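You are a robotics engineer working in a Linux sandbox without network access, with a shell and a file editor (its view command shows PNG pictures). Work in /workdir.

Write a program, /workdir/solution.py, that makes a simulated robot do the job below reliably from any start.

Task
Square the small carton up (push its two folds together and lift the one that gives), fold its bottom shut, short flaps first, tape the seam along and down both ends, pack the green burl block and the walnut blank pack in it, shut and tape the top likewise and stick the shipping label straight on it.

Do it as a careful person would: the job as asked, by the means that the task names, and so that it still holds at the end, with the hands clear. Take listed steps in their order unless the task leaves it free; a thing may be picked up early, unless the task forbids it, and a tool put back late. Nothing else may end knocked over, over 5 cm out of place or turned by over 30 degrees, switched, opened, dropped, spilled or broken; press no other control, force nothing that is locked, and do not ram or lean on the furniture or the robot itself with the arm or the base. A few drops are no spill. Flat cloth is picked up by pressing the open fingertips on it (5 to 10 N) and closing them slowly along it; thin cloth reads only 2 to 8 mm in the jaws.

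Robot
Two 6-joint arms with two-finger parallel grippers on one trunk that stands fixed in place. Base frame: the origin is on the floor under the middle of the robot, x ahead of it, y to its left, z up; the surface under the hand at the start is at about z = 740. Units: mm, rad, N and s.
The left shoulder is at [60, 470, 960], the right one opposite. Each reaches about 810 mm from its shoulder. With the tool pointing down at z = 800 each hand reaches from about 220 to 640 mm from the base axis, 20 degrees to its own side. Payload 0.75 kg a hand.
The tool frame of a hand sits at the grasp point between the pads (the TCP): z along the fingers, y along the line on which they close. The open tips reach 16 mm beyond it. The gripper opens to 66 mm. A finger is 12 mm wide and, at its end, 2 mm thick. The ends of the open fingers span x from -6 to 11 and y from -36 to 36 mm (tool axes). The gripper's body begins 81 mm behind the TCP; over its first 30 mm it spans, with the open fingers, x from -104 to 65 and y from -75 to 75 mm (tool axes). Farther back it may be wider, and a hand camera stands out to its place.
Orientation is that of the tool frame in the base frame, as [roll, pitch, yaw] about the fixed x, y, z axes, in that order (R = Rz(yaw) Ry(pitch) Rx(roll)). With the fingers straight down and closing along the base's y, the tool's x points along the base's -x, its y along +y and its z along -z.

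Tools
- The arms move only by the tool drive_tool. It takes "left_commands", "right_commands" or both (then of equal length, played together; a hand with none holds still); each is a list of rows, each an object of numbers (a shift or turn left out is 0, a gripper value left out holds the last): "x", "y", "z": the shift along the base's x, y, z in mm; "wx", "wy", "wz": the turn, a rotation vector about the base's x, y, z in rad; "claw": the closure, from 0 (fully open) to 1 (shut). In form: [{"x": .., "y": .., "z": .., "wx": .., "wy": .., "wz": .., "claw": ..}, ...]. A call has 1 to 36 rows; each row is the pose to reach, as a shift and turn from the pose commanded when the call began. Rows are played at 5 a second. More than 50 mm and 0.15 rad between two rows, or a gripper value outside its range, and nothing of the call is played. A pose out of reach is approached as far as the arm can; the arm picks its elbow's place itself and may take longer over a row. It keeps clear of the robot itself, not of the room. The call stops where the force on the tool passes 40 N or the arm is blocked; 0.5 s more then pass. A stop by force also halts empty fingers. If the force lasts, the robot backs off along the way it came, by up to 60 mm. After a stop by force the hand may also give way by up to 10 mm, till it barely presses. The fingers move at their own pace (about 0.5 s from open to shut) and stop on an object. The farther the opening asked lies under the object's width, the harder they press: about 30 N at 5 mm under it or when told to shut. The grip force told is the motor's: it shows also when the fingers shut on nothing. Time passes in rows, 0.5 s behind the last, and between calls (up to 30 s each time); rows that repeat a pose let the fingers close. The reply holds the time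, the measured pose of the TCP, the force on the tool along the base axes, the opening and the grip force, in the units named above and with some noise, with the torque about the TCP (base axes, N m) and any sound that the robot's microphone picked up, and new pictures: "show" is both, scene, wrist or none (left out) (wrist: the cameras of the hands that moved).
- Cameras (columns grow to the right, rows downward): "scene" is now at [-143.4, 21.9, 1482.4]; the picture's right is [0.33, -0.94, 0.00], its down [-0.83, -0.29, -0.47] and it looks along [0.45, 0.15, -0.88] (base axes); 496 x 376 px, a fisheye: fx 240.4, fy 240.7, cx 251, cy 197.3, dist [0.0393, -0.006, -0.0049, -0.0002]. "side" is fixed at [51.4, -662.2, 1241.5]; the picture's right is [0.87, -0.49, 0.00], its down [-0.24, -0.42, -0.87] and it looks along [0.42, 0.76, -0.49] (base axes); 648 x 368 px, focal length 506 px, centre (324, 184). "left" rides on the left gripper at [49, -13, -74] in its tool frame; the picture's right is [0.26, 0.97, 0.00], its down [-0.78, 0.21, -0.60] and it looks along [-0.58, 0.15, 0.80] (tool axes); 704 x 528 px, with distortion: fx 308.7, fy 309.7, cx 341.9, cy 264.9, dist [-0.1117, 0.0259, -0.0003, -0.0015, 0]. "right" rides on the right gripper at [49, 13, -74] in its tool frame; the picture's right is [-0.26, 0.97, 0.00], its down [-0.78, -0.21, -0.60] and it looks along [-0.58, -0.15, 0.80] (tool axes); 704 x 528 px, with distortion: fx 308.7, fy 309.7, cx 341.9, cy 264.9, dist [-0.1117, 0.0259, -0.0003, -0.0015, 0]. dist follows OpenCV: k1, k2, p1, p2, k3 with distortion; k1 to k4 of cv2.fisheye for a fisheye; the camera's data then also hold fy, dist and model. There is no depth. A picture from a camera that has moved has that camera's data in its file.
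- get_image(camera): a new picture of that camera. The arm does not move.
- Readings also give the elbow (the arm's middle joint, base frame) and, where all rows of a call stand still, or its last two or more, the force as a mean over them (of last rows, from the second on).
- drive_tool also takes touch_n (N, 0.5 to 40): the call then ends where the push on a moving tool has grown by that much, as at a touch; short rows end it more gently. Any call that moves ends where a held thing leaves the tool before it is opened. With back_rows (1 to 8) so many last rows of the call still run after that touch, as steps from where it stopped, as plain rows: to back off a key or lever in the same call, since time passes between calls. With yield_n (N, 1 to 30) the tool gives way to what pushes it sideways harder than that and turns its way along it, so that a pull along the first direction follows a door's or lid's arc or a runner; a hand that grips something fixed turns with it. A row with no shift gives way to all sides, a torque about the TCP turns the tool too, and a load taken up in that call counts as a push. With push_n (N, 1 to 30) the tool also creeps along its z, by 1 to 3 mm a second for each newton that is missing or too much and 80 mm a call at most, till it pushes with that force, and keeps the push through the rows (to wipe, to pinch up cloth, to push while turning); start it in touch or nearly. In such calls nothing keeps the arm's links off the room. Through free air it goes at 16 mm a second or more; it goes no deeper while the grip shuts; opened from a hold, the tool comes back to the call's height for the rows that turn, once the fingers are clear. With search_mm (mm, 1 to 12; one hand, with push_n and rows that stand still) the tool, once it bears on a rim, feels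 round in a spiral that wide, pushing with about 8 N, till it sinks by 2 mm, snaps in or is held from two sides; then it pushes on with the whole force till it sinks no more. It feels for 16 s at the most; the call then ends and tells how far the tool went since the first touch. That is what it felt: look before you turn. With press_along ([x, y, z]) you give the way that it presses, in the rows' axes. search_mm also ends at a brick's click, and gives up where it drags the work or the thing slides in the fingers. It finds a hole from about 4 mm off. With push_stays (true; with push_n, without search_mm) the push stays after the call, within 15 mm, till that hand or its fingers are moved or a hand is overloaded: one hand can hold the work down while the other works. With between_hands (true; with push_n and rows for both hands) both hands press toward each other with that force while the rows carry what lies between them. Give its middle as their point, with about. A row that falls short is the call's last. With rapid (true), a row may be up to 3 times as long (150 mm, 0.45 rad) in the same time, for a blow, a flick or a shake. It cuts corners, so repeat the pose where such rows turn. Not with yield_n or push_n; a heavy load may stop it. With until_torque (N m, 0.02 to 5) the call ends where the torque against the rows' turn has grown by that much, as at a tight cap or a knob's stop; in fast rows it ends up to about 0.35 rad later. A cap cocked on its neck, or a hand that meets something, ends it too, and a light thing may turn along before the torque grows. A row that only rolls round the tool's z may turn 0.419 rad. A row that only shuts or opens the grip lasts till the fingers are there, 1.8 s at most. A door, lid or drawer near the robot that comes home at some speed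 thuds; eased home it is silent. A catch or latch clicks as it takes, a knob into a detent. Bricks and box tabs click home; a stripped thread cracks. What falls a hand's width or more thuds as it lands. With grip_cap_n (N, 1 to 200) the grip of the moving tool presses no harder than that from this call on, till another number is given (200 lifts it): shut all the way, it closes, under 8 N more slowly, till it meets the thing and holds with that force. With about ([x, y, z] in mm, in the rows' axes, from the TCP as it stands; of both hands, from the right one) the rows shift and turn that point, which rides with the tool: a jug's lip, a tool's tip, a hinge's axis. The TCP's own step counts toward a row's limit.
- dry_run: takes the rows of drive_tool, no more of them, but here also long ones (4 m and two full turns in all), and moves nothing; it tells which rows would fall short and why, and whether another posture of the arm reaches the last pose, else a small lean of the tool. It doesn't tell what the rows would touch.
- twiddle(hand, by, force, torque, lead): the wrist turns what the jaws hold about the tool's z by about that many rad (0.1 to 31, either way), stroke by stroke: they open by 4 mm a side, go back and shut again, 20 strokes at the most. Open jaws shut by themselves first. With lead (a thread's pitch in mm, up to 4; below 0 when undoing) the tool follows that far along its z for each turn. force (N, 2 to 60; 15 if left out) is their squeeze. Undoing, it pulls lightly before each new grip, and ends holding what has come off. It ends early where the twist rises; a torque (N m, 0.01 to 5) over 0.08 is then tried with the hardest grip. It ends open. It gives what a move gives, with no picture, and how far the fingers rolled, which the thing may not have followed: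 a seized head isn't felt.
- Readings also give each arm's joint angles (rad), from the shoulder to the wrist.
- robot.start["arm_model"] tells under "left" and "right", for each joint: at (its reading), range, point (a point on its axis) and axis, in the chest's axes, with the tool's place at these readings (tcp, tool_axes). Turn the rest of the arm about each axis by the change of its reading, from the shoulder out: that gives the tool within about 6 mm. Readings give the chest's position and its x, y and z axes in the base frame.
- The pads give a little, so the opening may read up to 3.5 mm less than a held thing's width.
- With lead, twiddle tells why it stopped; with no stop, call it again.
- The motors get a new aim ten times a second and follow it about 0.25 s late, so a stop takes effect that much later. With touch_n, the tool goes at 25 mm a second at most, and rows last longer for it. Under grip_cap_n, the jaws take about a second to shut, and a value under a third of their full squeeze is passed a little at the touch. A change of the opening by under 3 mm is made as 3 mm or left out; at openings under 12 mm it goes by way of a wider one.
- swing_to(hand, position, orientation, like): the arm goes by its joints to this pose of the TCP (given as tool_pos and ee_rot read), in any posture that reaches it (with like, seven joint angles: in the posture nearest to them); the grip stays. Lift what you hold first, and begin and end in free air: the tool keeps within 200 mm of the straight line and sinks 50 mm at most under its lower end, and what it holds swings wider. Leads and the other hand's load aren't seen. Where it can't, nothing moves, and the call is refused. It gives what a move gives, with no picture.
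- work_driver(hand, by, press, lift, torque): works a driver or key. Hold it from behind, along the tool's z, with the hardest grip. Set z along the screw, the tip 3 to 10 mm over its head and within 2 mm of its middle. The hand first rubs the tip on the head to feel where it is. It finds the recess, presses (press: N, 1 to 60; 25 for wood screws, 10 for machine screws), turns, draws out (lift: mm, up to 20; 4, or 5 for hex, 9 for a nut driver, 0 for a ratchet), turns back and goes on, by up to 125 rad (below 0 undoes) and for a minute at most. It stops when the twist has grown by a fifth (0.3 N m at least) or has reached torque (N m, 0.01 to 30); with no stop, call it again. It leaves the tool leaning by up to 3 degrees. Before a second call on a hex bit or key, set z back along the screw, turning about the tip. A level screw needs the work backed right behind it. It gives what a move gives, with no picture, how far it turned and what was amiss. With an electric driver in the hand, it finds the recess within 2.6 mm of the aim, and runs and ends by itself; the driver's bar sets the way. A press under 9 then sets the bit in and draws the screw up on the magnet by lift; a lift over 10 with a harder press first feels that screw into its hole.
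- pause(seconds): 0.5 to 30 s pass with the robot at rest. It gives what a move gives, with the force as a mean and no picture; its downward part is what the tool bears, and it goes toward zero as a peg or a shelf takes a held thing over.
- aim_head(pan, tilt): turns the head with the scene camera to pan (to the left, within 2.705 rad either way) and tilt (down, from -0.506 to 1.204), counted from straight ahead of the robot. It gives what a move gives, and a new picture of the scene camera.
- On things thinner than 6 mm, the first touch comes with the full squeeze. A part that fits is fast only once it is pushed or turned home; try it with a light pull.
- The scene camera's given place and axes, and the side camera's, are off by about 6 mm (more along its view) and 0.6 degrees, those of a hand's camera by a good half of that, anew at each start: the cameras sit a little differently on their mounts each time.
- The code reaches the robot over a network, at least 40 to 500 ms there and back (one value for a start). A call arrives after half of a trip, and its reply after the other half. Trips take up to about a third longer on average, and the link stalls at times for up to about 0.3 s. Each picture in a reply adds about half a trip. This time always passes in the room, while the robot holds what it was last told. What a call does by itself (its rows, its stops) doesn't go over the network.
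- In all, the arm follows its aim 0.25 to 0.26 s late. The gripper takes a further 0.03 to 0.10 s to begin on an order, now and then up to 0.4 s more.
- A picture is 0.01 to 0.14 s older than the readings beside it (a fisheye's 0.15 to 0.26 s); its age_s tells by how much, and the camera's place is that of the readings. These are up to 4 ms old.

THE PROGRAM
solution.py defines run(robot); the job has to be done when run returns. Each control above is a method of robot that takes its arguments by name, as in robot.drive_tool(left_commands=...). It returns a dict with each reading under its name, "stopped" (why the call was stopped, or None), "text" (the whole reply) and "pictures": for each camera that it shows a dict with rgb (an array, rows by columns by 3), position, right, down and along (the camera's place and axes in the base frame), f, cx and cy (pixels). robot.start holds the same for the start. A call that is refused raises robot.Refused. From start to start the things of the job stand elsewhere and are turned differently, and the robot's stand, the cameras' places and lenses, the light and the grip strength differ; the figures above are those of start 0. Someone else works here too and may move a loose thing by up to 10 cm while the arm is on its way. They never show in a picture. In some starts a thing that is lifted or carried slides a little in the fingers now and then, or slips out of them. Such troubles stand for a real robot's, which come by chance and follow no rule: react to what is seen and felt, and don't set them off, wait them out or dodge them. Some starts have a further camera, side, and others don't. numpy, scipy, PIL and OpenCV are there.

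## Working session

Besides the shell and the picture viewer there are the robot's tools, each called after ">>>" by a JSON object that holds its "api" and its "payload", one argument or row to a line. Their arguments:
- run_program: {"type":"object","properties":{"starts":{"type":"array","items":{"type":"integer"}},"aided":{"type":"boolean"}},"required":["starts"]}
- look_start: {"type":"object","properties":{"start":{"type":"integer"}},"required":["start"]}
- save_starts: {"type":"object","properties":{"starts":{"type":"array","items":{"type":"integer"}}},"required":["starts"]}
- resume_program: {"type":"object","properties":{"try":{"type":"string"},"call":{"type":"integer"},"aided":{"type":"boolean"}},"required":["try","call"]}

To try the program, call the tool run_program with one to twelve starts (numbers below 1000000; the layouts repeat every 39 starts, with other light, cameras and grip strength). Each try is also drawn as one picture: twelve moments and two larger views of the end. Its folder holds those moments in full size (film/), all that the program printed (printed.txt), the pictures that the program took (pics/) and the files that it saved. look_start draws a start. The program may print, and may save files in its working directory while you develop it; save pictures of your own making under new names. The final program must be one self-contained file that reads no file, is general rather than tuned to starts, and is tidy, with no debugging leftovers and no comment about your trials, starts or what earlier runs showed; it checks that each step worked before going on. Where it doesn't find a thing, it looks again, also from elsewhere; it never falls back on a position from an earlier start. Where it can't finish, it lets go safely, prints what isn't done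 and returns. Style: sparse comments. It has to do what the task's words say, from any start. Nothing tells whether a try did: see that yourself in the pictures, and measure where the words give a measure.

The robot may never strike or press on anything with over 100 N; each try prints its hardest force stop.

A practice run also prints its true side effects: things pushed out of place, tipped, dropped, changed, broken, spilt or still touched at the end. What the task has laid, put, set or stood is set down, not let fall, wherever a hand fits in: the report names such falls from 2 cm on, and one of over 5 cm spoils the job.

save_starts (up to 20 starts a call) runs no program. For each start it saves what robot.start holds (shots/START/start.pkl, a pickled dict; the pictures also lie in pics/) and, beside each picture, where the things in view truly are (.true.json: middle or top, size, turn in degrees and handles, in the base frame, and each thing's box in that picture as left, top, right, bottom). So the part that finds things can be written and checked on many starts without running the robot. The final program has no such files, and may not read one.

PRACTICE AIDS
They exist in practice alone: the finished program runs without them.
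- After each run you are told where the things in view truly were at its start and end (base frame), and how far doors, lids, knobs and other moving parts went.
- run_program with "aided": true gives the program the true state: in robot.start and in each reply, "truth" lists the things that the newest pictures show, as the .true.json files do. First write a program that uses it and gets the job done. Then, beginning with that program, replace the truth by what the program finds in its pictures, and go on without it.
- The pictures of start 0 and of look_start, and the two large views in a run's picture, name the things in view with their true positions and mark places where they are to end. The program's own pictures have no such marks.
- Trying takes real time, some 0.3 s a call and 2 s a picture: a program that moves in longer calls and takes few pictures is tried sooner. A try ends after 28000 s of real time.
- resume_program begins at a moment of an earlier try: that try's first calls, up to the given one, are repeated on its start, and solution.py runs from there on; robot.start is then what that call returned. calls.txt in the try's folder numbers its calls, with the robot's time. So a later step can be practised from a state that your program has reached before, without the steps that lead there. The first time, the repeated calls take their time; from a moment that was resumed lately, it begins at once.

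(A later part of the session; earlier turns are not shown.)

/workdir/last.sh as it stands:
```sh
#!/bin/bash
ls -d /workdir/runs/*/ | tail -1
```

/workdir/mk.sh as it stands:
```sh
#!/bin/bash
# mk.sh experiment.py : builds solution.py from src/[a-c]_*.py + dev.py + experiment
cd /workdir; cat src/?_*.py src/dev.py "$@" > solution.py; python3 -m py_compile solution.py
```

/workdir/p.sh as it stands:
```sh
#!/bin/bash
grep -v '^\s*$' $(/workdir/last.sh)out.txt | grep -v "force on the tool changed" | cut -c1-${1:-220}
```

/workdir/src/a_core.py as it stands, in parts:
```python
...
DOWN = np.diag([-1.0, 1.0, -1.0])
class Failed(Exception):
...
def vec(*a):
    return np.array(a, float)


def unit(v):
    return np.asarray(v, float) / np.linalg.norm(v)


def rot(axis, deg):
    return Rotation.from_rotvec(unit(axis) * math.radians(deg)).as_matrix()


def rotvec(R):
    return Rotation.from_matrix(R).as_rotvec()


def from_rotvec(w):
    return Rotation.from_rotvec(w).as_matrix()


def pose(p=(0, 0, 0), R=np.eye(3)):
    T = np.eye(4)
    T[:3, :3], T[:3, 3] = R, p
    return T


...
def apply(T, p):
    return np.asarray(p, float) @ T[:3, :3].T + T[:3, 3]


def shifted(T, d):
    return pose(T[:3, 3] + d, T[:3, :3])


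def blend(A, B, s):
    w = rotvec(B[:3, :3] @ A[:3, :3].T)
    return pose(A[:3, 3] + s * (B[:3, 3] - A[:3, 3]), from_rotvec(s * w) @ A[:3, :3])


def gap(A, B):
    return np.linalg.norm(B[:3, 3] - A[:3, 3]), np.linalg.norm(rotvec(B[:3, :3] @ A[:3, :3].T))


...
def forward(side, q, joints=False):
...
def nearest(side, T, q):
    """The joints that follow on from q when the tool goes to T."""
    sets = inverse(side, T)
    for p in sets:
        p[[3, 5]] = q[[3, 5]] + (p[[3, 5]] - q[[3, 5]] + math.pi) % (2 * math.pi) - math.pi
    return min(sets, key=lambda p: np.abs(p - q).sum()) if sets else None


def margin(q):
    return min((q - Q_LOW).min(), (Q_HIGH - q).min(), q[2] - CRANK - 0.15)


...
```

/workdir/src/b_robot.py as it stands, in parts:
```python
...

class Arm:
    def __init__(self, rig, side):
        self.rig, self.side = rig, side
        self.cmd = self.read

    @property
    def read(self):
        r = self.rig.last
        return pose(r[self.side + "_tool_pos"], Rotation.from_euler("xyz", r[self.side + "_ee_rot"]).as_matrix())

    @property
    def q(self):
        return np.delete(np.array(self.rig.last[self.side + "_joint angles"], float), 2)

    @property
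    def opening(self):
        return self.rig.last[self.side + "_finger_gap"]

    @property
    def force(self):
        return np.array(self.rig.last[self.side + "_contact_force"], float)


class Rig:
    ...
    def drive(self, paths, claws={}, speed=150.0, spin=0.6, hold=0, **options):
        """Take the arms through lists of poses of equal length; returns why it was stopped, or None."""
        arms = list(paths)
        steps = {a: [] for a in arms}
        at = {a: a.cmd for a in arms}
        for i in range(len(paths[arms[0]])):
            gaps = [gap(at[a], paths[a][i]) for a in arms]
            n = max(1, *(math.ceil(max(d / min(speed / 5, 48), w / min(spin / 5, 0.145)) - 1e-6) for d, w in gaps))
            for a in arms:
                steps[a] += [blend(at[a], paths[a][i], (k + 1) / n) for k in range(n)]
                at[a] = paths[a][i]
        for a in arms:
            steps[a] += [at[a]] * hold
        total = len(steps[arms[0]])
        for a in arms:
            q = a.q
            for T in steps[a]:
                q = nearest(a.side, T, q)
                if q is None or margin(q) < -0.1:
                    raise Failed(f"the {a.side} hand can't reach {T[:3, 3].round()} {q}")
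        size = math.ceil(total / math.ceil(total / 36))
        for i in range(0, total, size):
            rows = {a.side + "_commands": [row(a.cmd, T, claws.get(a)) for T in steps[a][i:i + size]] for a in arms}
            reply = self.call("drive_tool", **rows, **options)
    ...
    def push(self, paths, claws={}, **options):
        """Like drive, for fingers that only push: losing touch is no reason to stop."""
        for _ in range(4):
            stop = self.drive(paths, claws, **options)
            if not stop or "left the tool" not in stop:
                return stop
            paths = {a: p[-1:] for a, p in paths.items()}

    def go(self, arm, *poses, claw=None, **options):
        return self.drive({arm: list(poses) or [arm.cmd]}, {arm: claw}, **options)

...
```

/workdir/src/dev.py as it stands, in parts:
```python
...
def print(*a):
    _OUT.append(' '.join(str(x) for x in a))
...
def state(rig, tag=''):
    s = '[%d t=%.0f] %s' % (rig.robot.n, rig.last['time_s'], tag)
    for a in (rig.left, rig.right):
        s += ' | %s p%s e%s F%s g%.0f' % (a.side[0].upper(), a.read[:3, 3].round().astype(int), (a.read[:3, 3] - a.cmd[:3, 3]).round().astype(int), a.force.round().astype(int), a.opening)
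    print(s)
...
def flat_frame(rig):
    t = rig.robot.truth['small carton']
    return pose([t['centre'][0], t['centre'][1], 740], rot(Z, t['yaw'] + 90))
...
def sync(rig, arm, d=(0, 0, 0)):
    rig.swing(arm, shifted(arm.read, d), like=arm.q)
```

```bash
cd /workdir && cat > an1.py <<'EOF'
exec(open('src/a_core.py').read())
import pickle
np.set_printoptions(precision=2, suppress=True, linewidth=200)
D=pickle.load(open('cal_free.pkl','rb'))
def jac(side,q):
    T=forward(side,q); J=np.zeros((6,6))
    for j in range(6):
        d=np.zeros(6); d[j]=1e-5; U=forward(side,q+d)
        J[:3,j]=(U[:3,3]-T[:3,3])/1e-5/1000; J[3:,j]=rotvec(U[:3,:3]@T[:3,:3].T)/1e-5
    return J
for side in ('left','right'):
    E=[];TAU=[];V=[];tags=[];PE=[]
    for d in D:
        if d['side']!=side: continue
        qr=nearest(side,d['read'],d['q']); qc=nearest(side,d['cmd'],d['q']); qp=nearest(side,d['prev'],d['q'])
        E.append(qr-qc); TAU.append(jac(side,qr).T@np.r_[d['F'],d['M']]); V.append(qc-qp); tags.append(d['tag']); PE.append(d['read'][:3,3]-d['cmd'][:3,3])
        d['e']=qr-qc; d['qr']=qr
    E,TAU,V,tags,PE=map(np.array,(E,TAU,V,tags,PE))
    print(side,'pos err mean',PE.mean(0),'sd',PE.std(0))
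    for j in range(6):
        k=np.polyfit(E[:,j],TAU[:,j],1); r=TAU[:,j]-np.polyval(k,E[:,j])
        m=(tags=='move')&(abs(V[:,j])>0.05)
        print(j,'kp %.1f off %.2f res %.3f'%(k[0],k[1],r.std()),'| e(mrad) after +: %.1f sd %.1f after -: %.1f sd %.1f'%(E[m&(V[:,j]>0),j].mean()*1e3,E[m&(V[:,j]>0),j].std()*1e3,E[m&(V[:,j]<0),j].mean()*1e3,E[m&(V[:,j]<0),j].std()*1e3))
    ds=[d for d in D if d['side']==side]
    for i in range(1,14):
        print(ds[i]['tag'],ds[i]['e']*1e3,V[i]*1e3, (ds[i]['qr']-ds[i-1]['qr'])*1e3 if ds[i]['tag']!='move' else '')
EOF
python3 an1.py
```

```text
left pos err mean [-2.79  0.38 -7.85] sd [2.13 1.95 3.08]
0 kp 6.4 off 0.08 res 0.249 | e(mrad) after +: -5.6 sd 2.8 after -: 5.4 sd 2.4
1 kp 4.0 off -0.02 res 0.300 | e(mrad) after +: 1.8 sd 4.2 after -: 15.8 sd 6.0
2 kp 66.5 off -0.64 res 0.337 | e(mrad) after +: 1.7 sd 2.5 after -: 19.2 sd 5.3
3 kp -0.2 off -0.00 res 0.141 | e(mrad) after +: -9.9 sd 6.6 after -: 3.2 sd 5.4
4 kp -33.1 off 0.04 res 0.340 | e(mrad) after +: -5.3 sd 4.8 after -: 4.1 sd 5.0
5 kp 2.0 off -0.00 res 0.028 | e(mrad) after +: -3.9 sd 5.8 after -: 8.8 sd 6.7
pause [ 4.27  9.27 19.73  1.79 -5.41  3.3 ] [-101.39  220.45 -399.35 -137.57  192.97  -21.09] [ 0.31  2.75 -4.93 -1.61  3.36  0.01]
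small [-3.54 21.52  2.58  1.62 -1.35 -3.12] [  7.79 -12.75  20.3    0.28  -6.41   8.75] [-0.01 -0.5   3.15  0.12 -2.35  2.33]
small [-1.61 34.35 -2.11  1.04  3.3  -1.53] [ 38.47 -29.35  50.09   1.49 -15.32  40.89] [ 40.4  -16.51  45.41   0.9  -10.67  42.49]
move [  6.83   6.36  -1.54 -20.18  -0.47  15.11] [-384.17 -160.04  729.49 1002.14 -521.24 -786.46] 
move [-4.28  8.34 14.35  2.73  3.18 12.54] [  82.52   31.13 -683.35 -776.57  537.99 -242.48] 
small [-0.87 10.54 -0.44 -1.51  7.16  8.51] [ -3.79  -0.89  20.95   0.11 -19.64  -5.58] [ -0.38   1.32   6.16  -4.14 -15.65  -9.6 ]
small [ 9.81  9.82 -0.22 -5.48  5.97 11.44] [-10.88   0.8   31.81   0.35 -31.5  -13.78] [ -0.2    0.07  32.03  -3.61 -32.69 -10.85]
move [ 4.66 21.44  2.86 -9.74  0.52 -7.47] [-182.1   -50.96  718.17  786.93 -390.54  613.31] 
pause [ 4.98 21.65  4.17 -7.35 -0.74 -6.05] [-182.1   -50.96  718.17  786.93 -390.54  613.31] [ 0.32  0.21  1.31  2.39 -1.26  1.42]
move [-5.28 19.27  0.51 12.56  6.7  -8.04] [  634.23  -277.48   211.98 -1023.48  -556.1   -196.39] 
small [ 3.66 19.49  2.51  5.21 -1.48 -3.01] [ -8.89 -25.3   -0.49  11.11  24.52 -19.5 ] [  0.04 -25.08   1.5    3.75  16.34 -14.48]
small [ 3.49  1.77 16.39  7.63  6.63 -4.19] [-21.92  34.2  -23.06  11.84 -13.36 -29.37] [-22.09  16.47  -9.18  14.26  -5.26 -30.55]
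move [ 5.57 16.83  0.7  -8.12  4.82 -1.54] [-244.88 -241.92  150.97 1074.73   17.02   71.44] 
right pos err mean [-1.71 -0.53 -8.06] sd [2.15 2.22 3.73]
0 kp 0.1 off 0.00 res 0.273 | e(mrad) after +: -5.1 sd 3.1 after -: 4.7 sd 4.3
1 kp 7.6 off -0.01 res 0.278 | e(mrad) after +: 2.8 sd 3.5 after -: 19.8 sd 4.6
2 kp 63.4 off -0.56 res 0.308 | e(mrad) after +: 2.5 sd 3.8 after -: 19.1 sd 6.5
3 kp 0.5 off -0.01 res 0.163 | e(mrad) after +: -9.0 sd 5.0 after -: 4.8 sd 3.8
4 kp -1.4 off -0.00 res 0.363 | e(mrad) after +: -4.9 sd 3.9 after -: 3.4 sd 4.6
5 kp 1.8 off 0.01 res 0.031 | e(mrad) after +: -7.0 sd 5.8 after -: 4.6 sd 3.9
pause [  8.57  20.78   5.27  17.15  -1.55 -18.11] [ -706.58  -557.77  1126.47   689.76 -1184.36  -910.11] [ -3.87   0.4    3.51  28.29  -2.38 -21.94]
small [ -7.06  17.55  18.98  18.85   1.36 -22.37] [ 38.49 -13.61 -12.57 -72.78   0.6  101.71] [ 22.86 -16.83   1.14 -71.08   3.5   97.45]
small [-4.85 14.59 15.23  8.14 -2.16 -6.57] [  8.85 -10.9    3.58 -18.52   1.6   25.22] [ 11.06 -13.86  -0.16 -29.23  -1.92  41.02]
move [ 5.62 -2.52 22.31 -6.06 -6.21 -9.59] [-250.49  208.95 -379.14  -27.97  813.62  432.51] 
move [  5.07  11.39   3.99 -10.02  -8.55   5.69] [-332.09 -237.74  257.88  520.71  175.73 -559.38] 
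small [ 4.02 10.79  4.58 -6.94 -6.03  3.71] [ -5.63 -20.44  25.48  -1.     2.34  -6.97] [ -6.68 -21.03  26.07   2.08   4.86  -8.95]
small [-8.1   7.43  6.01 -8.21 -1.75 -4.12] [ 35.82  -1.14   7.25  11.59 -32.43   9.83] [ 23.71  -4.5    8.68  10.32 -28.15   2.  ]
move [-6.77 -3.17  1.63  5.42 11.8  -2.4 ] [ 541.33  -33.16  191.39 -693.65 -816.97 -378.27] 
pause [-7.25 -3.78  5.19  7.05  4.87 -5.61] [ 541.33  -33.16  191.39 -693.65 -816.97 -378.27] [-0.47 -0.61  3.56  1.62 -6.93 -3.2 ]
move [ -4.35   0.25  21.8  -13.64  -2.09  12.37] [  93.72  421.43 -650.2   368.95  241.06 -352.22] 
small [  6.59   1.93   0.95 -11.26   6.63  11.06] [-17.15  11.58  18.42  25.86  -9.48 -45.35] [ -6.21  13.26  -2.43  28.25  -0.76 -46.65]
small [ 5.4   5.77 16.83 -0.44 -0.36 -3.19] [ -4.05  -3.96 -13.37 -10.62  14.82  13.49] [-5.24 -0.12  2.51  0.2   7.82 -0.76]
move [ -5.64   3.09   6.15   6.01  -5.53 -12.09] [ 407.84  -12.46   89.06 -701.76   37.37  473.14] 
```

```bash
cd /workdir && cat > an2.py <<'EOF'
exec(open('an1.py').read().split('for side in')[0])
import glob
rows=[]
for f in sorted(glob.glob('runs/*/log.pkl')):
    if any(k in f for k in ('018','019')): continue
    L=pickle.load(open(f,'rb')); cmd={'left':None,'right':None}
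    for c in L:
        r=c['reply']
        if 'left_tool_pos' not in r: continue
        for s in cmd:
            rd=pose(r[s+'_tool_pos'],Rotation.from_euler('xyz',r[s+'_ee_rot']).as_matrix())
            moved=False
            if c['name']=='swing_to' and c['args']['hand']==s:
                cmd[s]=pose(c['args']['position'],Rotation.from_euler('xyz',c['args']['orientation']).as_matrix()); moved=True
            if c['name']=='drive_tool' and s+'_commands' in c['args']:
                w=c['args'][s+'_commands'][-1]; moved=True
                if cmd[s] is not None: cmd[s]=pose(cmd[s][:3,3]+[w['x'],w['y'],w['z']],from_rotvec([w['wx'],w['wy'],w['wz']])@cmd[s][:3,:3])
                if any('reach' in k for k in r) or 'push_n' in c['args']: cmd[s]=None
            if moved and r['stopped']: cmd[s]=rd if 'touch' in r['stopped'] or 'push' in r['stopped'] else None; continue
            if cmd[s] is None or c['name'] not in ('drive_tool','pause'): continue
            q=np.delete(np.array(r[s+'_joint angles']),2); qc=nearest(s,cmd[s],q)
            if qc is None: continue
            F=np.array(r[s+'_contact_force'])
            if np.linalg.norm(F)>6: rows.append((nearest(s,rd,q)-qc, jac(s,q).T@np.r_[F,r[s+'_moment']], f))
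E=np.array([r[0] for r in rows]); T=np.array([r[1] for r in rows]); print(len(E))
for j in range(6):
    A=np.c_[T[:,j],np.ones(len(T))]
    k=least_squares(lambda p:A@p-E[:,j],[0.01,0],loss='soft_l1',f_scale=0.005).x
    print(j,'kp %.1f bias %.1f mrad res %.1f; tau range %.2f..%.2f'%(1/k[0],k[1]*1e3,np.median(abs(A@k-E[:,j]))*1e3,T[:,j].min(),T[:,j].max()))
EOF
python3 an2.py; python3 - <<'EOF'
import pickle
L=pickle.load(open('/workdir/runs/020_start11/log.pkl','rb'))
print(L[3]['reply']['stopped']); print(L[22]['reply']['stopped'])
EOF
```

```text
0
stopped in row 1 (left hand): the force on the tool changed by as much as was asked; the commanded pose now lies on the row's line, as far along as the tool got
stopped in row 5 (left hand): the held thing left the tool; the commanded pose is now the measured oneTraceback (most recent call last):
  File "/workdir/an2.py", line 27, in <module>
    A=np.c_[T[:,j],np.ones(len(T))]
            ~^^^^^
IndexError: too many indices for array: array is 1-dimensional, but 2 were indexed
```

```bash
cd /workdir && python3 - <<'EOF'
s=open('an2.py').read()
s=s.replace("            moved=False\n","            moved=False\n            if c['n']==1 and c['name'] not in ('drive_tool','swing_to'): cmd[s]=rd\n            before=cmd[s]\n")
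s=s.replace("cmd[s]=rd if 'touch' in r['stopped'] or 'push' in r['stopped'] else None; continue","""
                if 'measured one' in r['stopped']: cmd[s]=rd
                elif "row's line" in r['stopped'] and before is not None and cmd[s] is not None:
                    u=unit(cmd[s][:3,3]-before[:3,3]); cmd[s]=shifted(before,u*((rd[:3,3]-before[:3,3])@u))
                else: cmd[s]=None
                continue""")
open('an2.py','w').write(s)
EOF
python3 an2.py
```

```text
150
0 kp 75.9 bias -7.8 mrad res 9.7; tau range -8.26..1.38
1 kp 206.4 bias -1.0 mrad res 9.0; tau range -11.05..2.14
2 kp 193.4 bias 14.0 mrad res 11.6; tau range -3.49..7.18
3 kp 93.7 bias 16.3 mrad res 13.4; tau range -2.55..0.99
4 kp 137.4 bias -4.9 mrad res 12.1; tau range -1.73..5.35
5 kp 25.8 bias -19.2 mrad res 17.5; tau range -0.83..0.64
```

```bash
cd /workdir && python3 - <<'EOF'
s=open('src/b_robot.py').read()
s=s.replace('''            for a in arms:
                short = any(key.startswith(a.side + " hand") and "reach" in key for key in reply)
                if short:
                    print("SHORT", [(k, v) for k, v in reply.items() if "reach" in k])
                a.cmd = a.read if reply["stopped"] or short else steps[a][i:i + size][-1]
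            if reply["stopped"]:
                return reply["stopped"]
''','''            stop = reply["stopped"] or ""
            for a in arms:
                played = [a.cmd] + steps[a][i:i + size]
                if "row's line" in stop:
                    a.cmd = along_path(played, a.read[:3, 3])
                elif stop or any(key.startswith(a.side + " hand") and "reach" in key for key in reply):
                    a.cmd = a.read
                else:
                    a.cmd = played[-1]
            if stop:
                return stop
''')
s=s.replace('''class Arm:''','''def along_path(poses, p):
    """The pose on a path that lies nearest to the point p."""
    best = []
    for A, B in zip(poses, poses[1:]):
        d = B[:3, 3] - A[:3, 3]
        best.append(blend(A, B, np.clip((p - A[:3, 3]) @ d / max(d @ d, 1e-9), 0, 1)))
    return min(best, key=lambda T: np.linalg.norm(T[:3, 3] - p))


class Arm:''',1)
open('src/b_robot.py','w').write(s)
EOF
cat > ex/f6.py <<'EOF'
def experiment(rig):
    L, R = rig.left, rig.right
    rng = np.random.default_rng(2)
    data = []
    def rec(tag):
        for a in (L, R):
            data.append(dict(side=a.side, tag=tag, cmd=a.cmd, read=a.read, q=a.q, F=a.force, M=np.array(rig.last[a.side + '_moment'])))
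    for a in (L, R): sync(rig, a)
    for tx, ty, tz in [(0, 0, 0), (35, 0, 0), (20, -25, 30), (-25, -10, -20)]:
        P = {L: pose([420, 100, 830], rot(X, -tx) @ rot(Y, ty) @ rot(Z, -tz) @ DOWN), R: pose([400, -400, 830], rot(X, tx) @ rot(Y, ty) @ rot(Z, tz) @ DOWN)}
        if tx < 0: P[L] = pose([420, 100, 830], rot(X, -10) @ rot(Y, -30) @ DOWN)
        rig.drive({a: [P[a]] for a in P}, {L: 1, R: 1})
        rig.drive({a: [shifted(P[a], -Z * 45)] for a in P})
        for a in P:
            rig.go(a, shifted(a.cmd, -Z * 50), touch_n=3)
        state(rig, 'touch'); rec('touch')
        base = {a: a.cmd for a in P}
        for k in range(7):
            d = vec(rng.normal() * 8, rng.normal() * 10, -rng.uniform(8, 22))
            rig.push({a: [pose(base[a][:3, 3] + d, from_rotvec(rng.normal(size=3) * 0.02) @ base[a][:3, :3])] for a in P}, speed=40, hold=2); rec('load')
            if k < 2: state(rig, 'load')
        rig.drive({a: [shifted(base[a], Z * 5), P[a]] for a in P})
    pickle.dump(data, open('/workdir/cal_load.pkl', 'wb'))
EOF
./mk.sh ex/f6.py
cat > an3.py <<'EOF'
exec(open('an1.py').read().split('for side in')[0])
D=pickle.load(open('cal_load.pkl','rb'))
E=np.array([nearest(d['side'],d['read'],d['q'])-nearest(d['side'],d['cmd'],d['q']) for d in D]); T=np.array([jac(d['side'],d['q']).T@np.r_[d['F'],d['M']] for d in D])
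for j in range(6):
    A=np.c_[T[:,j],np.ones(len(T))]
    k=least_squares(lambda p:A@p-E[:,j],[0.01,0],loss='soft_l1',f_scale=0.005).x
    print(j,'kp %.1f bias %.1f mrad res %.1f; tau range %.2f..%.2f'%(1/k[0],k[1]*1e3,np.median(abs(A@k-E[:,j]))*1e3,T[:,j].min(),T[:,j].max()))
EOF
```

```text
(no output)
```

>>> {"api": "run_program", "payload": {
  "starts": [11],
  "aided": true
}}

```text
start 11: the program ran to its end; ended at 96 s after 50 calls; force stops 13, the hardest at 59 N; side effects: none; picture: runs/022_start11/film.png
truly, at the start (base frame, mm): small carton middle [423.0, -108.0, 742.0], turned -76.0 degrees; green burl block middle [345.0, 211.0, 757.0], turned -105.0 degrees; small carton inside top [379.0, -119.0, 818.0], turned -76.0 degrees; walnut blank pack middle [475.0, 257.0, 751.0], turned -102.0 degrees; shipping label middle [608.0, 72.0, 815.0], turned -100.0 degrees; maple pen blank middle [397.0, 315.0, 785.0], turned -90.0 degrees; maple pen blank middle [397.0, 360.0, 785.0], turned -90.0 degrees; blue sealing ring middle [331.0, 331.0, 767.0], turned -90.0 degrees; maple pen blank middle [397.0, 405.0, 785.0], turned -90.0 degrees; blue sealing ring middle [331.0, 387.0, 767.0], turned -90.0 degrees; small carton left bottom flap middle [332.0, -94.0, 748.0], turned to 0.0 degrees (shut 90.0, open 0.0); small carton front bottom flap middle [336.0, -129.0, 742.0], turned to 0.0 degrees (shut 90.0, open 0.0); push-in hose tail middle [397.0, 448.0, 769.0], turned -90.0 degrees; wide steel washer middle [331.0, 443.0, 767.0], turned -90.0 degrees; fittings board middle [365.0, 440.0, 755.0], turned -90.0 degrees; small carton left wall middle [414.0, -74.0, 748.0], turned to 2.0 degrees (shut 90.0, open 0.0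)
truly, at the end (base frame, mm): small carton middle [423.0, -108.0, 742.0], turned -77.0 degrees; green burl block middle [345.0, 211.0, 757.0], turned -105.0 degrees; small carton inside top [380.0, -118.0, 818.0], turned -77.0 degrees; walnut blank pack middle [475.0, 257.0, 751.0], turned -102.0 degrees; shipping label middle [608.0, 72.0, 815.0], turned -100.0 degrees; small carton right bottom flap middle [384.0, -307.0, 744.0], turned to -0.1 degrees (shut 90.0, open 0.0); small carton back bottom flap middle [372.0, -274.0, 751.0], turned to 0.0 degrees (shut 90.0, open 0.0); small carton right wall middle [466.0, -288.0, 744.0], turned to 2.0 degrees (shut 90.0, open 0.0); small carton back wall middle [458.0, -254.0, 751.0], turned to 178.0 degrees (shut 90.0, open 0.0); small carton left top flap middle [498.0, -54.0, 748.0], turned to 0.0 degrees (shut 90.0, open 0.0); small carton left wall middle [415.0, -74.0, 748.0], turned to 2.0 degrees (shut 90.0, open 0.0); red tape gun middle [533.0, -515.0, 769.0], turned -5.0 degrees; small carton right top flap middle [549.0, -268.0, 744.0], turned to -0.0 degrees (shut 90.0, open 0.0); maple pen blank middle [397.0, 315.0, 785.0], turned -90.0 degrees; label feeder middle [634.0, 67.0, 777.0], turned -100.0 degrees; small carton back top flap middle [545.0, -233.0, 751.0], turned to 0.0 degrees (shut 90.0, open 0.0)
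truly, parts that move: small carton left bottom flap turns from 90 (shut) to 0 (open) degrees: 0 at the start, 0 to 0 on the way, 0 at the end; small carton front bottom flap turns from 90 (shut) to 0 (open) degrees: 0 at the start, 0 to 0 on the way, 0 at the end; small carton left wall turns from 90 (shut) to 0 (open) degrees: 2 at the start, 2 to 2 on the way, 2 at the end; small carton right bottom flap turns from 90 (shut) to 0 (open) degrees: -0 at the start, -0.1 to -0 on the way, -0.1 at the end; small carton back bottom flap turns from 90 (shut) to 0 (open) degrees: 0 at the start, 0 to 0 on the way, 0 at the end; small carton right wall turns from 90 (shut) to 0 (open) degrees: 2 at the start, 2 to 2 on the way, 2 at the end; small carton back wall turns from 90 (shut) to 0 (open) degrees: 178 at the start, 178 to 178 on the way, 178 at the end; small carton left top flap turns from 90 (shut) to 0 (open) degrees: 0 at the start, 0 to 0 on the way, 0 at the end
```

```bash
cd /workdir && ./p.sh | head -30; python3 an3.py
```

```text
[6 t=12] touch | L p[419 103 755] e[-1  3  0] F[0 0 0] g0 | R p[ 402 -398  756] e[2 2 0] F[-2  0  6] g0
  [7] STOPPED stopped in row 5 (right hand): the force on the tool passed its limit at 45 N (the readings are
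[7 t=13] load | L p[419 101 755] e[0 0 0] F[ 0 -1  6] g0 | R p[ 402 -402  757] e[0 0 0] F[-1 -3  7] g10
[8 t=15] load | L p[418 100 755] e[ 2 -9 10] F[ 0 -2 10] g0 | R p[ 404 -399  756] e[ 9 -9 10] F[ -2 -10  27] g0
  [11] STOPPED stopped in row 5 (right hand): the force on the tool passed its limit at 47 N (the readings are
  [13] STOPPED stopped in row 3 (right hand): the force on the tool passed its limit at 47 N (the readings are
[18 t=35] touch | L p[421  99 750] e[ 1 -1  0] F[-1  1  4] g0 | R p[ 402 -397  760] e[2 3 0] F[1 0 5] g0
[19 t=36] load | L p[421  98 750] e[ 2 -9  9] F[-2  0  9] g0 | R p[ 402 -397  760] e[ 3 -3  9] F[-9 -8 23] g0
[20 t=38] load | L p[421  98 750] e[ 7 -7 15] F[ 0  1 11] g0 | R p[ 402 -398  760] e[ 8 -3 15] F[ -9 -12  32] g0
  [22] STOPPED stopped in row 5 (left hand): the force on the tool passed its limit at 45 N (the readings are 
  [24] STOPPED stopped in row 5 (right hand): the force on the tool passed its limit at 40 N (the readings are
  [25] STOPPED stopped in row 5 (right hand): the force on the tool passed its limit at 40 N (the readings are
[30 t=58] touch | L p[424 102 758] e[4 2 0] F[0 1 4] g0 | R p[ 403 -402  760] e[ 3 -2  0] F[-1  0  4] g0
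  [31] STOPPED stopped in row 4 (right hand): the force on the tool passed its limit at 48 N (the readings are
[31 t=60] load | L p[426  99 758] e[0 0 0] F[ 1 -2  3] g0 | R p[ 403 -404  760] e[0 0 0] F[-3  0  4] g0
[32 t=62] load | L p[419 111 758] e[  3 -10   8] F[ 3 -5  4] g0 | R p[ 401 -403  760] e[  5 -24   8] F[ -7 -14  19] g1
  [34] STOPPED stopped in row 4 (left hand): the force on the tool passed its limit at 40 N (the readings are 
  [35] STOPPED stopped in row 5 (left hand): the force on the tool passed its limit at 49 N (the readings are 
  [36] STOPPED stopped in row 4 (right hand): the force on the tool passed its limit at 48 N (the readings are
  [37] STOPPED stopped in row 4 (right hand): the force on the tool passed its limit at 59 N (the readings are
[42 t=82] touch | L p[422 101 760] e[2 1 0] F[-1  2  3] g0 | R p[ 400 -403  754] e[ 0 -3  0] F[-2 -1  5] g0
[43 t=84] load | L p[422 101 760] e[18 -2 18] F[ 3 -2 10] g0 | R p[ 401 -403  754] e[17 -6 18] F[ 0 -3 32] g0
  [44] STOPPED stopped in row 5 (left hand): the force on the tool passed its limit at 47 N (the readings are 
[44 t=86] load | L p[425  98 760] e[0 0 0] F[ 0 -1  0] g0 | R p[ 401 -403  754] e[0 0 0] F[-5  1  9] g0
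  [46] STOPPED stopped in row 4 (right hand): the force on the tool passed its limit at 43 N (the readings are
0 kp 91.1 bias -0.1 mrad res 3.9; tau range -4.38..2.75
1 kp 206.5 bias 6.7 mrad res 5.1; tau range -10.80..0.82
2 kp 227.7 bias -0.3 mrad res 3.7; tau range -6.05..2.60
3 kp 74.2 bias 0.6 mrad res 4.5; tau range -1.64..1.88
4 kp 139.6 bias 0.1 mrad res 3.8; tau range -1.95..4.36
5 kp 18.2 bias 1.4 mrad res 2.8; tau range -0.20..0.17
```

```bash
cd /workdir && cat > src/b_robot.py <<'EOF'


STIFFNESS = vec(90, 207, 225, 75, 140, 18)
SAG = vec(0, 10, 10.5, 0, 0, 0) / 1000
PLAY = vec(4.5, 6.5, 7, 5, 3.5, 4) / 1000
NO_FORCE = np.zeros(3)


def row(base, T, claw):
    d = T[:3, 3] - base[:3, 3]
    w = rotvec(T[:3, :3] @ base[:3, :3].T)
    out = dict(zip(("x", "y", "z", "wx", "wy", "wz"), map(float, (*d, *w))))
    if claw is not None:
        out["claw"] = float(claw)
    return out


def along_path(poses, p):
    """The pose on a path that lies nearest to the point p."""
    best = []
    for A, B in zip(poses, poses[1:]):
        d = B[:3, 3] - A[:3, 3]
        best.append(blend(A, B, np.clip((p - A[:3, 3]) @ d / max(d @ d, 1e-9), 0, 1)))
    return min(best, key=lambda T: np.linalg.norm(T[:3, 3] - p))


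class Arm:
    """goal is where the tool is meant to be; cmd is what the soft joints are told so that it gets there."""

    def __init__(self, rig, side):
        self.rig, self.side = rig, side
        self.cmd = self.goal = self.read
        self.effort, self.weight, self.trend = NO_FORCE, 0.0, np.zeros(6)

    @property
    def read(self):
        r = self.rig.last
        return pose(r[self.side + "_tool_pos"], Rotation.from_euler("xyz", r[self.side + "_ee_rot"]).as_matrix())

    @property
    def q(self):
        return np.delete(np.array(self.rig.last[self.side + "_joint angles"], float), 2)

    @property
    def opening(self):
        return self.rig.last[self.side + "_finger_gap"]

    @property
    def force(self):
        return np.array(self.rig.last[self.side + "_contact_force"], float)

    def command(self, q, effort, trend):
        load = effort + Z * self.weight
        p = forward(self.side, q)[:3, 3]
        torque = vec(*((forward(self.side, q + d)[:3, 3] - p) @ load * 10 for d in np.eye(6) * 1e-4)) if load.any() else 0
        return forward(self.side, q - SAG + PLAY * trend + torque / STIFFNESS)

    def commands(self, steps):
        q, out = nearest(self.side, self.goal, self.q), []
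        q = self.q if q is None else q
        for T, effort in steps:
            new = nearest(self.side, T, q)
            if new is None or margin(new) < -0.05:
                raise Failed(f"the {self.side} hand can't reach {T[:3, 3].round()}")
            self.trend, q = np.clip(self.trend + (new - q) / 0.004, -1, 1), new
            out.append(self.command(q, effort, self.trend))
        return out


class Rig:
    def __init__(self, robot):
        self.robot, self.last = robot, robot.start
        self.left, self.right = Arm(self, "left"), Arm(self, "right")

    def call(self, name, **args):
        reply = getattr(self.robot, name)(**args)
        if "left_tool_pos" in reply:
            self.last = reply
        return reply

    def play(self, commands, gaps, **options):
        """Send lists of commanded poses of equal length; returns why it was stopped, or None."""
        arms = list(commands)
        rows = {a: [] for a in arms}
        for i in range(len(commands[arms[0]])):
            at = {a: rows[a][-1] if rows[a] else a.cmd for a in arms}
            n = max(1, *(math.ceil(max(d / 49, w / 0.147)) for d, w in (gap(at[a], commands[a][i]) for a in arms)))
            for a in arms:
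                rows[a] += [blend(at[a], commands[a][i], (k + 1) / n) for k in range(n)]
        total = len(rows[arms[0]])
        size = math.ceil(total / math.ceil(total / 36))
        claws = {a: 1 - g / 66 for a, g in gaps.items() if g is not None}
        for i in range(0, total, size):
            lists = {a.side + "_commands": [row(a.cmd, T, claws.get(a)) for T in rows[a][i:i + size]] for a in arms}
            reply = self.call("drive_tool", **lists, **options)
            stop = reply["stopped"] or ""
            for a in arms:
                played = [a.cmd] + rows[a][i:i + size]
                if "row's line" in stop:
                    a.cmd = along_path(played, a.read[:3, 3])
                elif stop or any(key.startswith(a.side + " hand") and "reach" in key for key in reply):
                    a.cmd = a.read
                else:
                    a.cmd = played[-1]
            if stop:
                return stop

    def drive(self, paths, gaps={}, efforts={}, speed=150.0, spin=0.6, hold=0, **options):
        """Take the tools through lists of poses, building up the forces they are to exert on the way to the first."""
        arms = list(paths)
        steps = {a: [] for a in arms}
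        at = {a: (a.goal, a.effort) for a in arms}
        for i in range(len(paths[arms[0]])):
            to = {a: (paths[a][i], np.asarray(efforts.get(a, NO_FORCE), float)) for a in arms}
            n = 1
            for a in arms:
                d, w = gap(at[a][0], to[a][0])
                ramp = np.linalg.norm(to[a][1] - at[a][1]) / 4
                n = max(n, math.ceil(max(d / min(speed / 5, 40), w / min(spin / 5, 0.125), ramp) - 1e-6))
            for a in arms:
                steps[a] += [(blend(at[a][0], to[a][0], s), at[a][1] + s * (to[a][1] - at[a][1])) for s in np.arange(1, n + 1) / n]
            at = to
        commands = {a: a.commands(steps[a] + steps[a][-1:] * hold) for a in arms}
        stop = self.play(commands, gaps, **options)
        for a in arms:
            a.goal, a.effort = (a.read, NO_FORCE) if stop else at[a]
        return stop

    def push(self, paths, gaps={}, efforts={}, **options):
        """Like drive, for fingers that only push: losing touch is no reason to stop."""
        for _ in range(4):
            stop = self.drive(paths, gaps, efforts, **options)
            if not stop or "left the tool" not in stop:
                return stop
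            paths = {a: p[-1:] for a, p in paths.items()}

    def go(self, arm, *poses, opening=None, effort=NO_FORCE, **options):
        return self.drive({arm: list(poses) or [arm.goal]}, {arm: opening}, {arm: effort}, **options)

    def swing(self, arm, T, like=None):
        q = nearest(arm.side, T, arm.q if like is None else like)
        if q is None:
            raise Failed(f"the {arm.side} hand can't reach {T[:3, 3].round()}")
        arm.trend = np.clip((q - arm.q) / 0.004, -1, 1)
        cmd = arm.command(q, NO_FORCE, arm.trend)
        reply = self.call("swing_to", hand=arm.side, position=[float(a) for a in cmd[:3, 3]],
                          orientation=[float(a) for a in Rotation.from_matrix(cmd[:3, :3]).as_euler("xyz")],
                          like=[float(a) for a in np.insert(q, 2, 0)])
        arm.cmd, arm.goal = (arm.read, arm.read) if reply["stopped"] else (cmd, T)
        arm.effort = NO_FORCE
        return reply["stopped"]

    def picture(self, name):
        return self.robot.get_image(camera=name)["pictures"][name]
EOF
sed -i "s/(a.read\[:3, 3\] - a.cmd\[:3, 3\])/(a.read[:3, 3] - a.goal[:3, 3])/" src/dev.py
cat > ex/f7.py <<'EOF'
def info(rig):
    rig.picture('scene')
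    T = rig.robot.truth
    return '%.1f/t%d' % (theta0(rig), T['small carton']['tilt'])
def theta0(rig):
    for t in rig.robot.fresh.get('truth', []):
        if t['name'] in ('small carton left wall', 'small carton right wall'): return t['now']
        if t['name'] == 'small carton back wall': return 180 - t['now']
    return -1
def experiment(rig):
    L, R = rig.left, rig.right
    rig.call('aim_head', pan=-0.2, tilt=0.95)
    for tl, gl, tr, gr, F in [(35, 0, 25, 17, 15), (35, 0, 25, 17, 25), (25, 4, 25, 17, 25), (35, 0, 25, 12, 25), (35, 0, 25, 22, 25), (42, 0, 35, 11, 25), (25, 0, 35, 0, 25), (25, 4, 25, 17, 15)]:
        rig.picture('scene')
        C = flat_frame(rig); ey = C[:3, 1]
        RL, RR = rot(X, -tl) @ DOWN, rot(X, tr) @ DOWN
        def lp(y, z): return C @ pose(vec(0, y, z) - RL @ vec(0, -gl / 2 - 2, 16), RL)
        def rp(y, z): return C @ pose(vec(0, y, z) - RR @ vec(0, gr / 2 + 2, 16), RR)
        rig.drive({L: [lp(122, 50), lp(122, 14)], R: [rp(-275, 50), rp(-275, 20)]}, {L: gl, R: gr})
        rig.go(L, shifted(L.goal, -25 * Z), touch_n=3)
        rig.go(R, shifted(R.goal, -25 * Z), touch_n=3)
        z0 = L.read[2, 3], R.read[2, 3]
        rig.push({L: [shifted(L.goal, -ey * 20)], R: [shifted(R.goal, ey * 23)]}, efforts={L: -2 * Z, R: -2 * Z}, speed=40)
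        z1 = L.read[2, 3], R.read[2, 3]; f1 = L.force @ ey, R.force @ ey
        E = {L: -ey * F - Z, R: ey * F}
        rig.push({L: [L.read], R: [R.read]}, efforts=E)
        out = 'L%d/%d R%d/%d F%d: dz %.1f %.1f f1 %.0f %.0f | dz %.1f %.1f FL%s FR%s ' % (tl, gl, tr, gr, F, z1[0] - z0[0], z1[1] - z0[1], *f1, L.read[2, 3] - z0[0], R.read[2, 3] - z0[1], L.force.round().astype(int), R.force.round().astype(int)) + info(rig)
        R0 = R.goal
        for h in (6, 12, 24):
            rig.push({R: [shifted(R0, Z * h)]}, efforts=E, speed=20)
            out += ' h%.0f:%s' % (R.read[2, 3] - z0[1], info(rig))
            if theta0(rig) > 5.5: break
        rig.push({L: [L.goal], R: [shifted(R0, Z * 2)]}, efforts={L: -ey * 3, R: ey * 3}, speed=40)
        rig.push({L: [shifted(L.goal, ey * 20)], R: [shifted(R.goal, -ey * 25)]}, speed=60)
        rig.push({L: [shifted(L.goal, Z * 40)], R: [shifted(R.goal, Z * 40)]})
        out += ' rest ' + info(rig)
        if theta0(rig) > 2.3:
            rig.go(R, rp(-200, 70), rp(-200, 35), opening=0)
            rig.go(R, rp(-200, 5), touch_n=6); rig.go(R, rp(-200, 60)); out += ' flat ' + info(rig)
        print(out)
EOF
./mk.sh ex/f7.py
```

```text
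(no output)
```

>>> {"api": "run_program", "payload": {
  "starts": [11],
  "aided": true
}}

```text
start 11: the program ran to its end; ended at 113 s after 87 calls; force stops 0; side effects: ship carton back is still touched; picture: runs/023_start11/film.png
truly, at the start (base frame, mm): small carton middle [423.0, -108.0, 742.0], turned -76.0 degrees; green burl block middle [345.0, 211.0, 757.0], turned -105.0 degrees; small carton inside top [379.0, -119.0, 818.0], turned -76.0 degrees; walnut blank pack middle [475.0, 257.0, 751.0], turned -102.0 degrees; shipping label middle [608.0, 72.0, 815.0], turned -100.0 degrees; maple pen blank middle [397.0, 315.0, 785.0], turned -90.0 degrees; maple pen blank middle [397.0, 360.0, 785.0], turned -90.0 degrees; blue sealing ring middle [331.0, 331.0, 767.0], turned -90.0 degrees; maple pen blank middle [397.0, 405.0, 785.0], turned -90.0 degrees; blue sealing ring middle [331.0, 387.0, 767.0], turned -90.0 degrees; small carton left bottom flap middle [332.0, -94.0, 748.0], turned to 0.0 degrees (shut 90.0, open 0.0); small carton front bottom flap middle [336.0, -129.0, 742.0], turned to 0.0 degrees (shut 90.0, open 0.0); push-in hose tail middle [397.0, 448.0, 769.0], turned -90.0 degrees; wide steel washer middle [331.0, 443.0, 767.0], turned -90.0 degrees; fittings board middle [365.0, 440.0, 755.0], turned -90.0 degrees; small carton left wall middle [414.0, -74.0, 748.0], turned to 2.0 degrees (shut 90.0, open 0.0)
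truly, at the end (base frame, mm): small carton middle [516.0, -191.0, 760.0], turned -93.0 degrees; green burl block middle [345.0, 211.0, 757.0], turned -105.0 degrees; small carton inside top [471.0, -176.0, 836.0], turned -93.0 degrees; walnut blank pack middle [475.0, 257.0, 751.0], turned -102.0 degrees; shipping label middle [608.0, 72.0, 815.0], turned -100.0 degrees; small carton right wall middle [505.0, -373.0, 793.0], turned to 2.0 degrees (shut 90.0, open 0.0); red tape gun middle [543.0, -516.0, 769.0], turned -8.0 degrees; small carton right bottom flap middle [420.0, -368.0, 793.0], turned to 0.1 degrees (shut 90.0, open 0.0); small carton back wall middle [507.0, -337.0, 794.0], turned to 178.0 degrees (shut 90.0, open 0.0); small carton right top flap middle [589.0, -378.0, 794.0], turned to 0.2 degrees (shut 90.0, open 0.0); small carton left bottom flap middle [433.0, -151.0, 761.0], turned to -0.4 degrees (shut 90.0, open 0.0); small carton back bottom flap middle [418.0, -332.0, 793.0], turned to 0.0 degrees (shut 90.0, open 0.0); small carton back top flap middle [595.0, -343.0, 794.0], turned to 0.1 degrees (shut 90.0, open 0.0); small carton left wall middle [518.0, -156.0, 761.0], turned to 2.0 degrees (shut 90.0, open 0.0); small carton front bottom flap middle [427.0, -186.0, 760.0], turned to 0.8 degrees (shut 90.0, open 0.0); label feeder middle [634.0, 67.0, 777.0], turned -100.0 degrees
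truly, parts that move: small carton left bottom flap turns from 90 (shut) to 0 (open) degrees: 0 at the start, -0.5 to 0.1 on the way, -0.4 at the end; small carton front bottom flap turns from 90 (shut) to 0 (open) degrees: 0 at the start, 0 to 0.8 on the way, 0.8 at the end; small carton left wall turns from 90 (shut) to 0 (open) degrees: 2 at the start, 2 to 2 on the way, 2 at the end; small carton right wall turns from 90 (shut) to 0 (open) degrees: 2 at the start, 2 to 2 on the way, 2 at the end; small carton left top flap turns from 90 (shut) to 0 (open) degrees: 0 at the start, -0.1 to 0.3 on the way, -0.1 at the end; small carton right bottom flap turns from 90 (shut) to 0 (open) degrees: -0 at the start, -0 to 0.2 on the way, 0.1 at the end; small carton right top flap turns from 90 (shut) to 0 (open) degrees: -0 at the start, -0 to 0.2 on the way, 0.2 at the end; small carton back wall turns from 90 (shut) to 0 (open) degrees: 178 at the start, 178 to 178 on the way, 178 at the end
```

```bash
cd /workdir && ./p.sh | head -40
```

```text
L35/0 R25/17 F15: dz 7.1 0.1 f1 5 -3 | dz 16.7 2.1 FL[ 0  0 -2] FR[ 1 -1 -1] 2.0/t0 h7:2.0/t0 h13:2.0/t0 h25:2.0/t0 rest 2.0/t0
L35/0 R25/17 F25: dz -1.2 0.5 f1 6 -2 | dz 5.7 1.3 FL[ 0 17 -4] FR[  5 -19  -1] 2.0/t1 h7:2.0/t1 h14:2.0/t1 h26:2.0/t3 rest 2.0/t2
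L25/4 R25/17 F25: dz -2.6 1.6 f1 4 -2 | dz 6.8 3.2 FL[ 1 15 -3] FR[  5 -19  -1] 2.0/t1 h8:2.0/t1 h14:2.0/t0 h28:2.0/t2 rest 2.0/t7
L35/0 R25/12 F25: dz -2.2 1.6 f1 3 -2 | dz 7.6 4.3 FL[ 2 14 -3] FR[  3 -18  -2] 2.0/t2 h9:2.0/t1 h14:2.0/t0 h26:2.0/t2 rest 2.0/t6
L35/0 R25/22 F25: dz -1.6 4.2 f1 3 -1 | dz 30.0 11.8 FL[ 1 -2 -2] FR[ 2  0 -2] 2.0/t3 h16:2.0/t4 h22:2.0/t5 h34:2.0/t7 rest 2.0/t10
st recent call last):
  File "solution.py", line 386, in run
    experiment(rig)
    ~~~~~~~~~~^^^^^
  File "solution.py", line 439, in experiment
    rig.drive({L: [lp(122, 50), lp(122, 14)], R: [rp(-275, 50), rp(-275, 20)]}, {L: gl, R: gr})
    ~~~~~~~~~^^^^^^^^^^^^^^^^^^^^^^^^^^^^^^^^^^^^^^^^^^^^^^^^^^^^^^^^^^^^^^^^^^^^^^^^^^^^^^^^^^
  File "solution.py", line 301, in drive
    commands = {a: a.commands(steps[a] + steps[a][-1:] * hold) for a in arms}
                   ~~~~~~~~~~^^^^^^^^^^^^^^^^^^^^^^^^^^^^^^^^^
  File "solution.py", line 242, in commands
    raise Failed(f"the {self.side} hand can't reach {T[:3, 3].round()}")
<run_path>.Failed: the left hand can't reach [523. -57. 801.]
```

```bash
cd /workdir && python3 - <<'EOF'
s=open('ex/f7.py').read()
s=s.replace("""        z0 = L.read[2, 3], R.read[2, 3]
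        rig.push({L: [shifted(L.goal, -ey * 20)], R: [shifted(R.goal, ey * 23)]}, efforts={L: -2 * Z, R: -2 * Z}, speed=40)
""","""        zt = L.read[2, 3], R.read[2, 3]
        rig.push({L: [L.goal], R: [R.goal]}, efforts={L: -8 * Z, R: -6 * Z})
        z0 = L.read[2, 3], R.read[2, 3]
        rig.push({L: [shifted(L.read, -ey * 15)], R: [shifted(R.read, ey * 18)]}, efforts={L: -8 * Z - 10 * ey, R: -6 * Z + 10 * ey}, speed=40)
""")
s=s.replace("E = {L: -ey * F - Z, R: ey * F}","E = {L: -ey * F - 8 * Z, R: ey * F - 3 * Z}")
s=s.replace("out = 'L%d/%d R%d/%d F%d: dz","print(np.array(zt), np.array(z0), 'span', (apply(L.read, [0, 0, 16]) - apply(R.read, [0, gr / 2, 16])) @ ey)\n        out = 'L%d/%d R%d/%d F%d: dz")
s=s.replace("        for h in (6, 12, 24):\n","        E[R] = ey * F\n        for h in (6, 12, 24):\n            if L.read[2, 3] - z0[0] > 5: break\n")
s=s.replace("        print(out)\n","        print(out)\n        if rig.robot.truth['small carton']['tilt'] > 0: return\n")
open('ex/f7.py','w').write(s)
EOF
./mk.sh ex/f7.py
```

```text
(no output)
```

>>> {"api": "run_program", "payload": {
  "starts": [11],
  "aided": true
}}

```text
start 11: the program ran to its end; ended at 27 s after 19 calls; force stops 0; side effects: ship carton back is still touched; picture: runs/024_start11/film.png
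truly, at the start (base frame, mm): small carton middle [423.0, -108.0, 742.0], turned -76.0 degrees; green burl block middle [345.0, 211.0, 757.0], turned -105.0 degrees; small carton inside top [379.0, -119.0, 818.0], turned -76.0 degrees; walnut blank pack middle [475.0, 257.0, 751.0], turned -102.0 degrees; shipping label middle [608.0, 72.0, 815.0], turned -100.0 degrees; maple pen blank middle [397.0, 315.0, 785.0], turned -90.0 degrees; maple pen blank middle [397.0, 360.0, 785.0], turned -90.0 degrees; blue sealing ring middle [331.0, 331.0, 767.0], turned -90.0 degrees; maple pen blank middle [397.0, 405.0, 785.0], turned -90.0 degrees; blue sealing ring middle [331.0, 387.0, 767.0], turned -90.0 degrees; small carton left bottom flap middle [332.0, -94.0, 748.0], turned to 0.0 degrees (shut 90.0, open 0.0); small carton front bottom flap middle [336.0, -129.0, 742.0], turned to 0.0 degrees (shut 90.0, open 0.0); push-in hose tail middle [397.0, 448.0, 769.0], turned -90.0 degrees; wide steel washer middle [331.0, 443.0, 767.0], turned -90.0 degrees; fittings board middle [365.0, 440.0, 755.0], turned -90.0 degrees; small carton left wall middle [414.0, -74.0, 748.0], turned to 2.0 degrees (shut 90.0, open 0.0)
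truly, at the end (base frame, mm): small carton middle [433.0, -133.0, 755.0], turned -78.0 degrees; green burl block middle [345.0, 211.0, 757.0], turned -105.0 degrees; small carton inside top [389.0, -134.0, 831.0], turned -78.0 degrees; walnut blank pack middle [475.0, 257.0, 751.0], turned -102.0 degrees; shipping label middle [608.0, 72.0, 815.0], turned -100.0 degrees; small carton right wall middle [471.0, -313.0, 779.0], turned to 2.0 degrees (shut 90.0, open 0.0); small carton right bottom flap middle [388.0, -330.0, 779.0], turned to -0.0 degrees (shut 90.0, open 0.0); small carton back wall middle [464.0, -278.0, 781.0], turned to 178.0 degrees (shut 90.0, open 0.0); small carton right top flap middle [554.0, -295.0, 778.0], turned to -0.0 degrees (shut 90.0, open 0.0); red tape gun middle [533.0, -515.0, 769.0], turned -6.0 degrees; small carton left wall middle [426.0, -98.0, 757.0], turned to 2.0 degrees (shut 90.0, open 0.0); small carton back bottom flap middle [377.0, -296.0, 782.0], turned to 0.0 degrees (shut 90.0, open 0.0); small carton back top flap middle [551.0, -260.0, 780.0], turned to 0.0 degrees (shut 90.0, open 0.0); small carton left bottom flap middle [343.0, -116.0, 758.0], turned to 0.0 degrees (shut 90.0, open 0.0); small carton left top flap middle [509.0, -81.0, 757.0], turned to 0.0 degrees (shut 90.0, open 0.0); small carton front bottom flap middle [347.0, -151.0, 756.0], turned to 0.3 degrees (shut 90.0, open 0.0)
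truly, parts that move: small carton left bottom flap turns from 90 (shut) to 0 (open) degrees: 0 at the start, 0 to 0 on the way, 0 at the end; small carton front bottom flap turns from 90 (shut) to 0 (open) degrees: 0 at the start, 0 to 0.3 on the way, 0.3 at the end; small carton left wall turns from 90 (shut) to 0 (open) degrees: 2 at the start, 2 to 2 on the way, 2 at the end; small carton right wall turns from 90 (shut) to 0 (open) degrees: 2 at the start, 2 to 2 on the way, 2 at the end; small carton left top flap turns from 90 (shut) to 0 (open) degrees: 0 at the start, 0 to 0 on the way, 0 at the end; small carton right bottom flap turns from 90 (shut) to 0 (open) degrees: -0 at the start, -0 to -0 on the way, -0 at the end; small carton right top flap turns from 90 (shut) to 0 (open) degrees: -0 at the start, -0 to -0 on the way, -0 at the end; small carton back wall turns from 90 (shut) to 0 (open) degrees: 178 at the start, 178 to 178 on the way, 178 at the end
```

```bash
cd /workdir && ./p.sh | head -40
```

```text
[751.7 764.8] [751.7 765. ] span 371.2384054239751
L35/0 R25/17 F15: dz -0.1 0.0 f1 15 -12 | dz 0.1 0.4 FL[1 7 3] FR[  4 -12  -1] 2.0/t0 h7:2.0/t1 h12:2.0/t2 h25:2.0/t4 rest 2.0/t7
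```

```bash
cd /workdir && ls runs/024_start11/film runs/024_start11/pics | head -50; python3 -c "
from PIL import Image
im=Image.open('runs/024_start11/film.png'); print(im.size)"
```

```text
runs/024_start11/film:
00_0s.png
01_1s.png
02_2s.png
03_8s.png
04_15s.png
05_15s.png
06_17s.png
07_19s.png
08_21s.png
09_26s.png
10_26s.png
11_27s.png

runs/024_start11/pics:
000_left.json
000_left.png
000_right.json
000_right.png
000_scene.json
000_scene.png
000_side.json
000_side.png
001_scene.json
001_scene.png
002_scene.json
002_scene.png
011_scene.json
011_scene.png
013_scene.json
013_scene.png
015_scene.json
015_scene.png
017_scene.json
017_scene.png
022_scene.json
022_scene.png
(1280, 1000)
```

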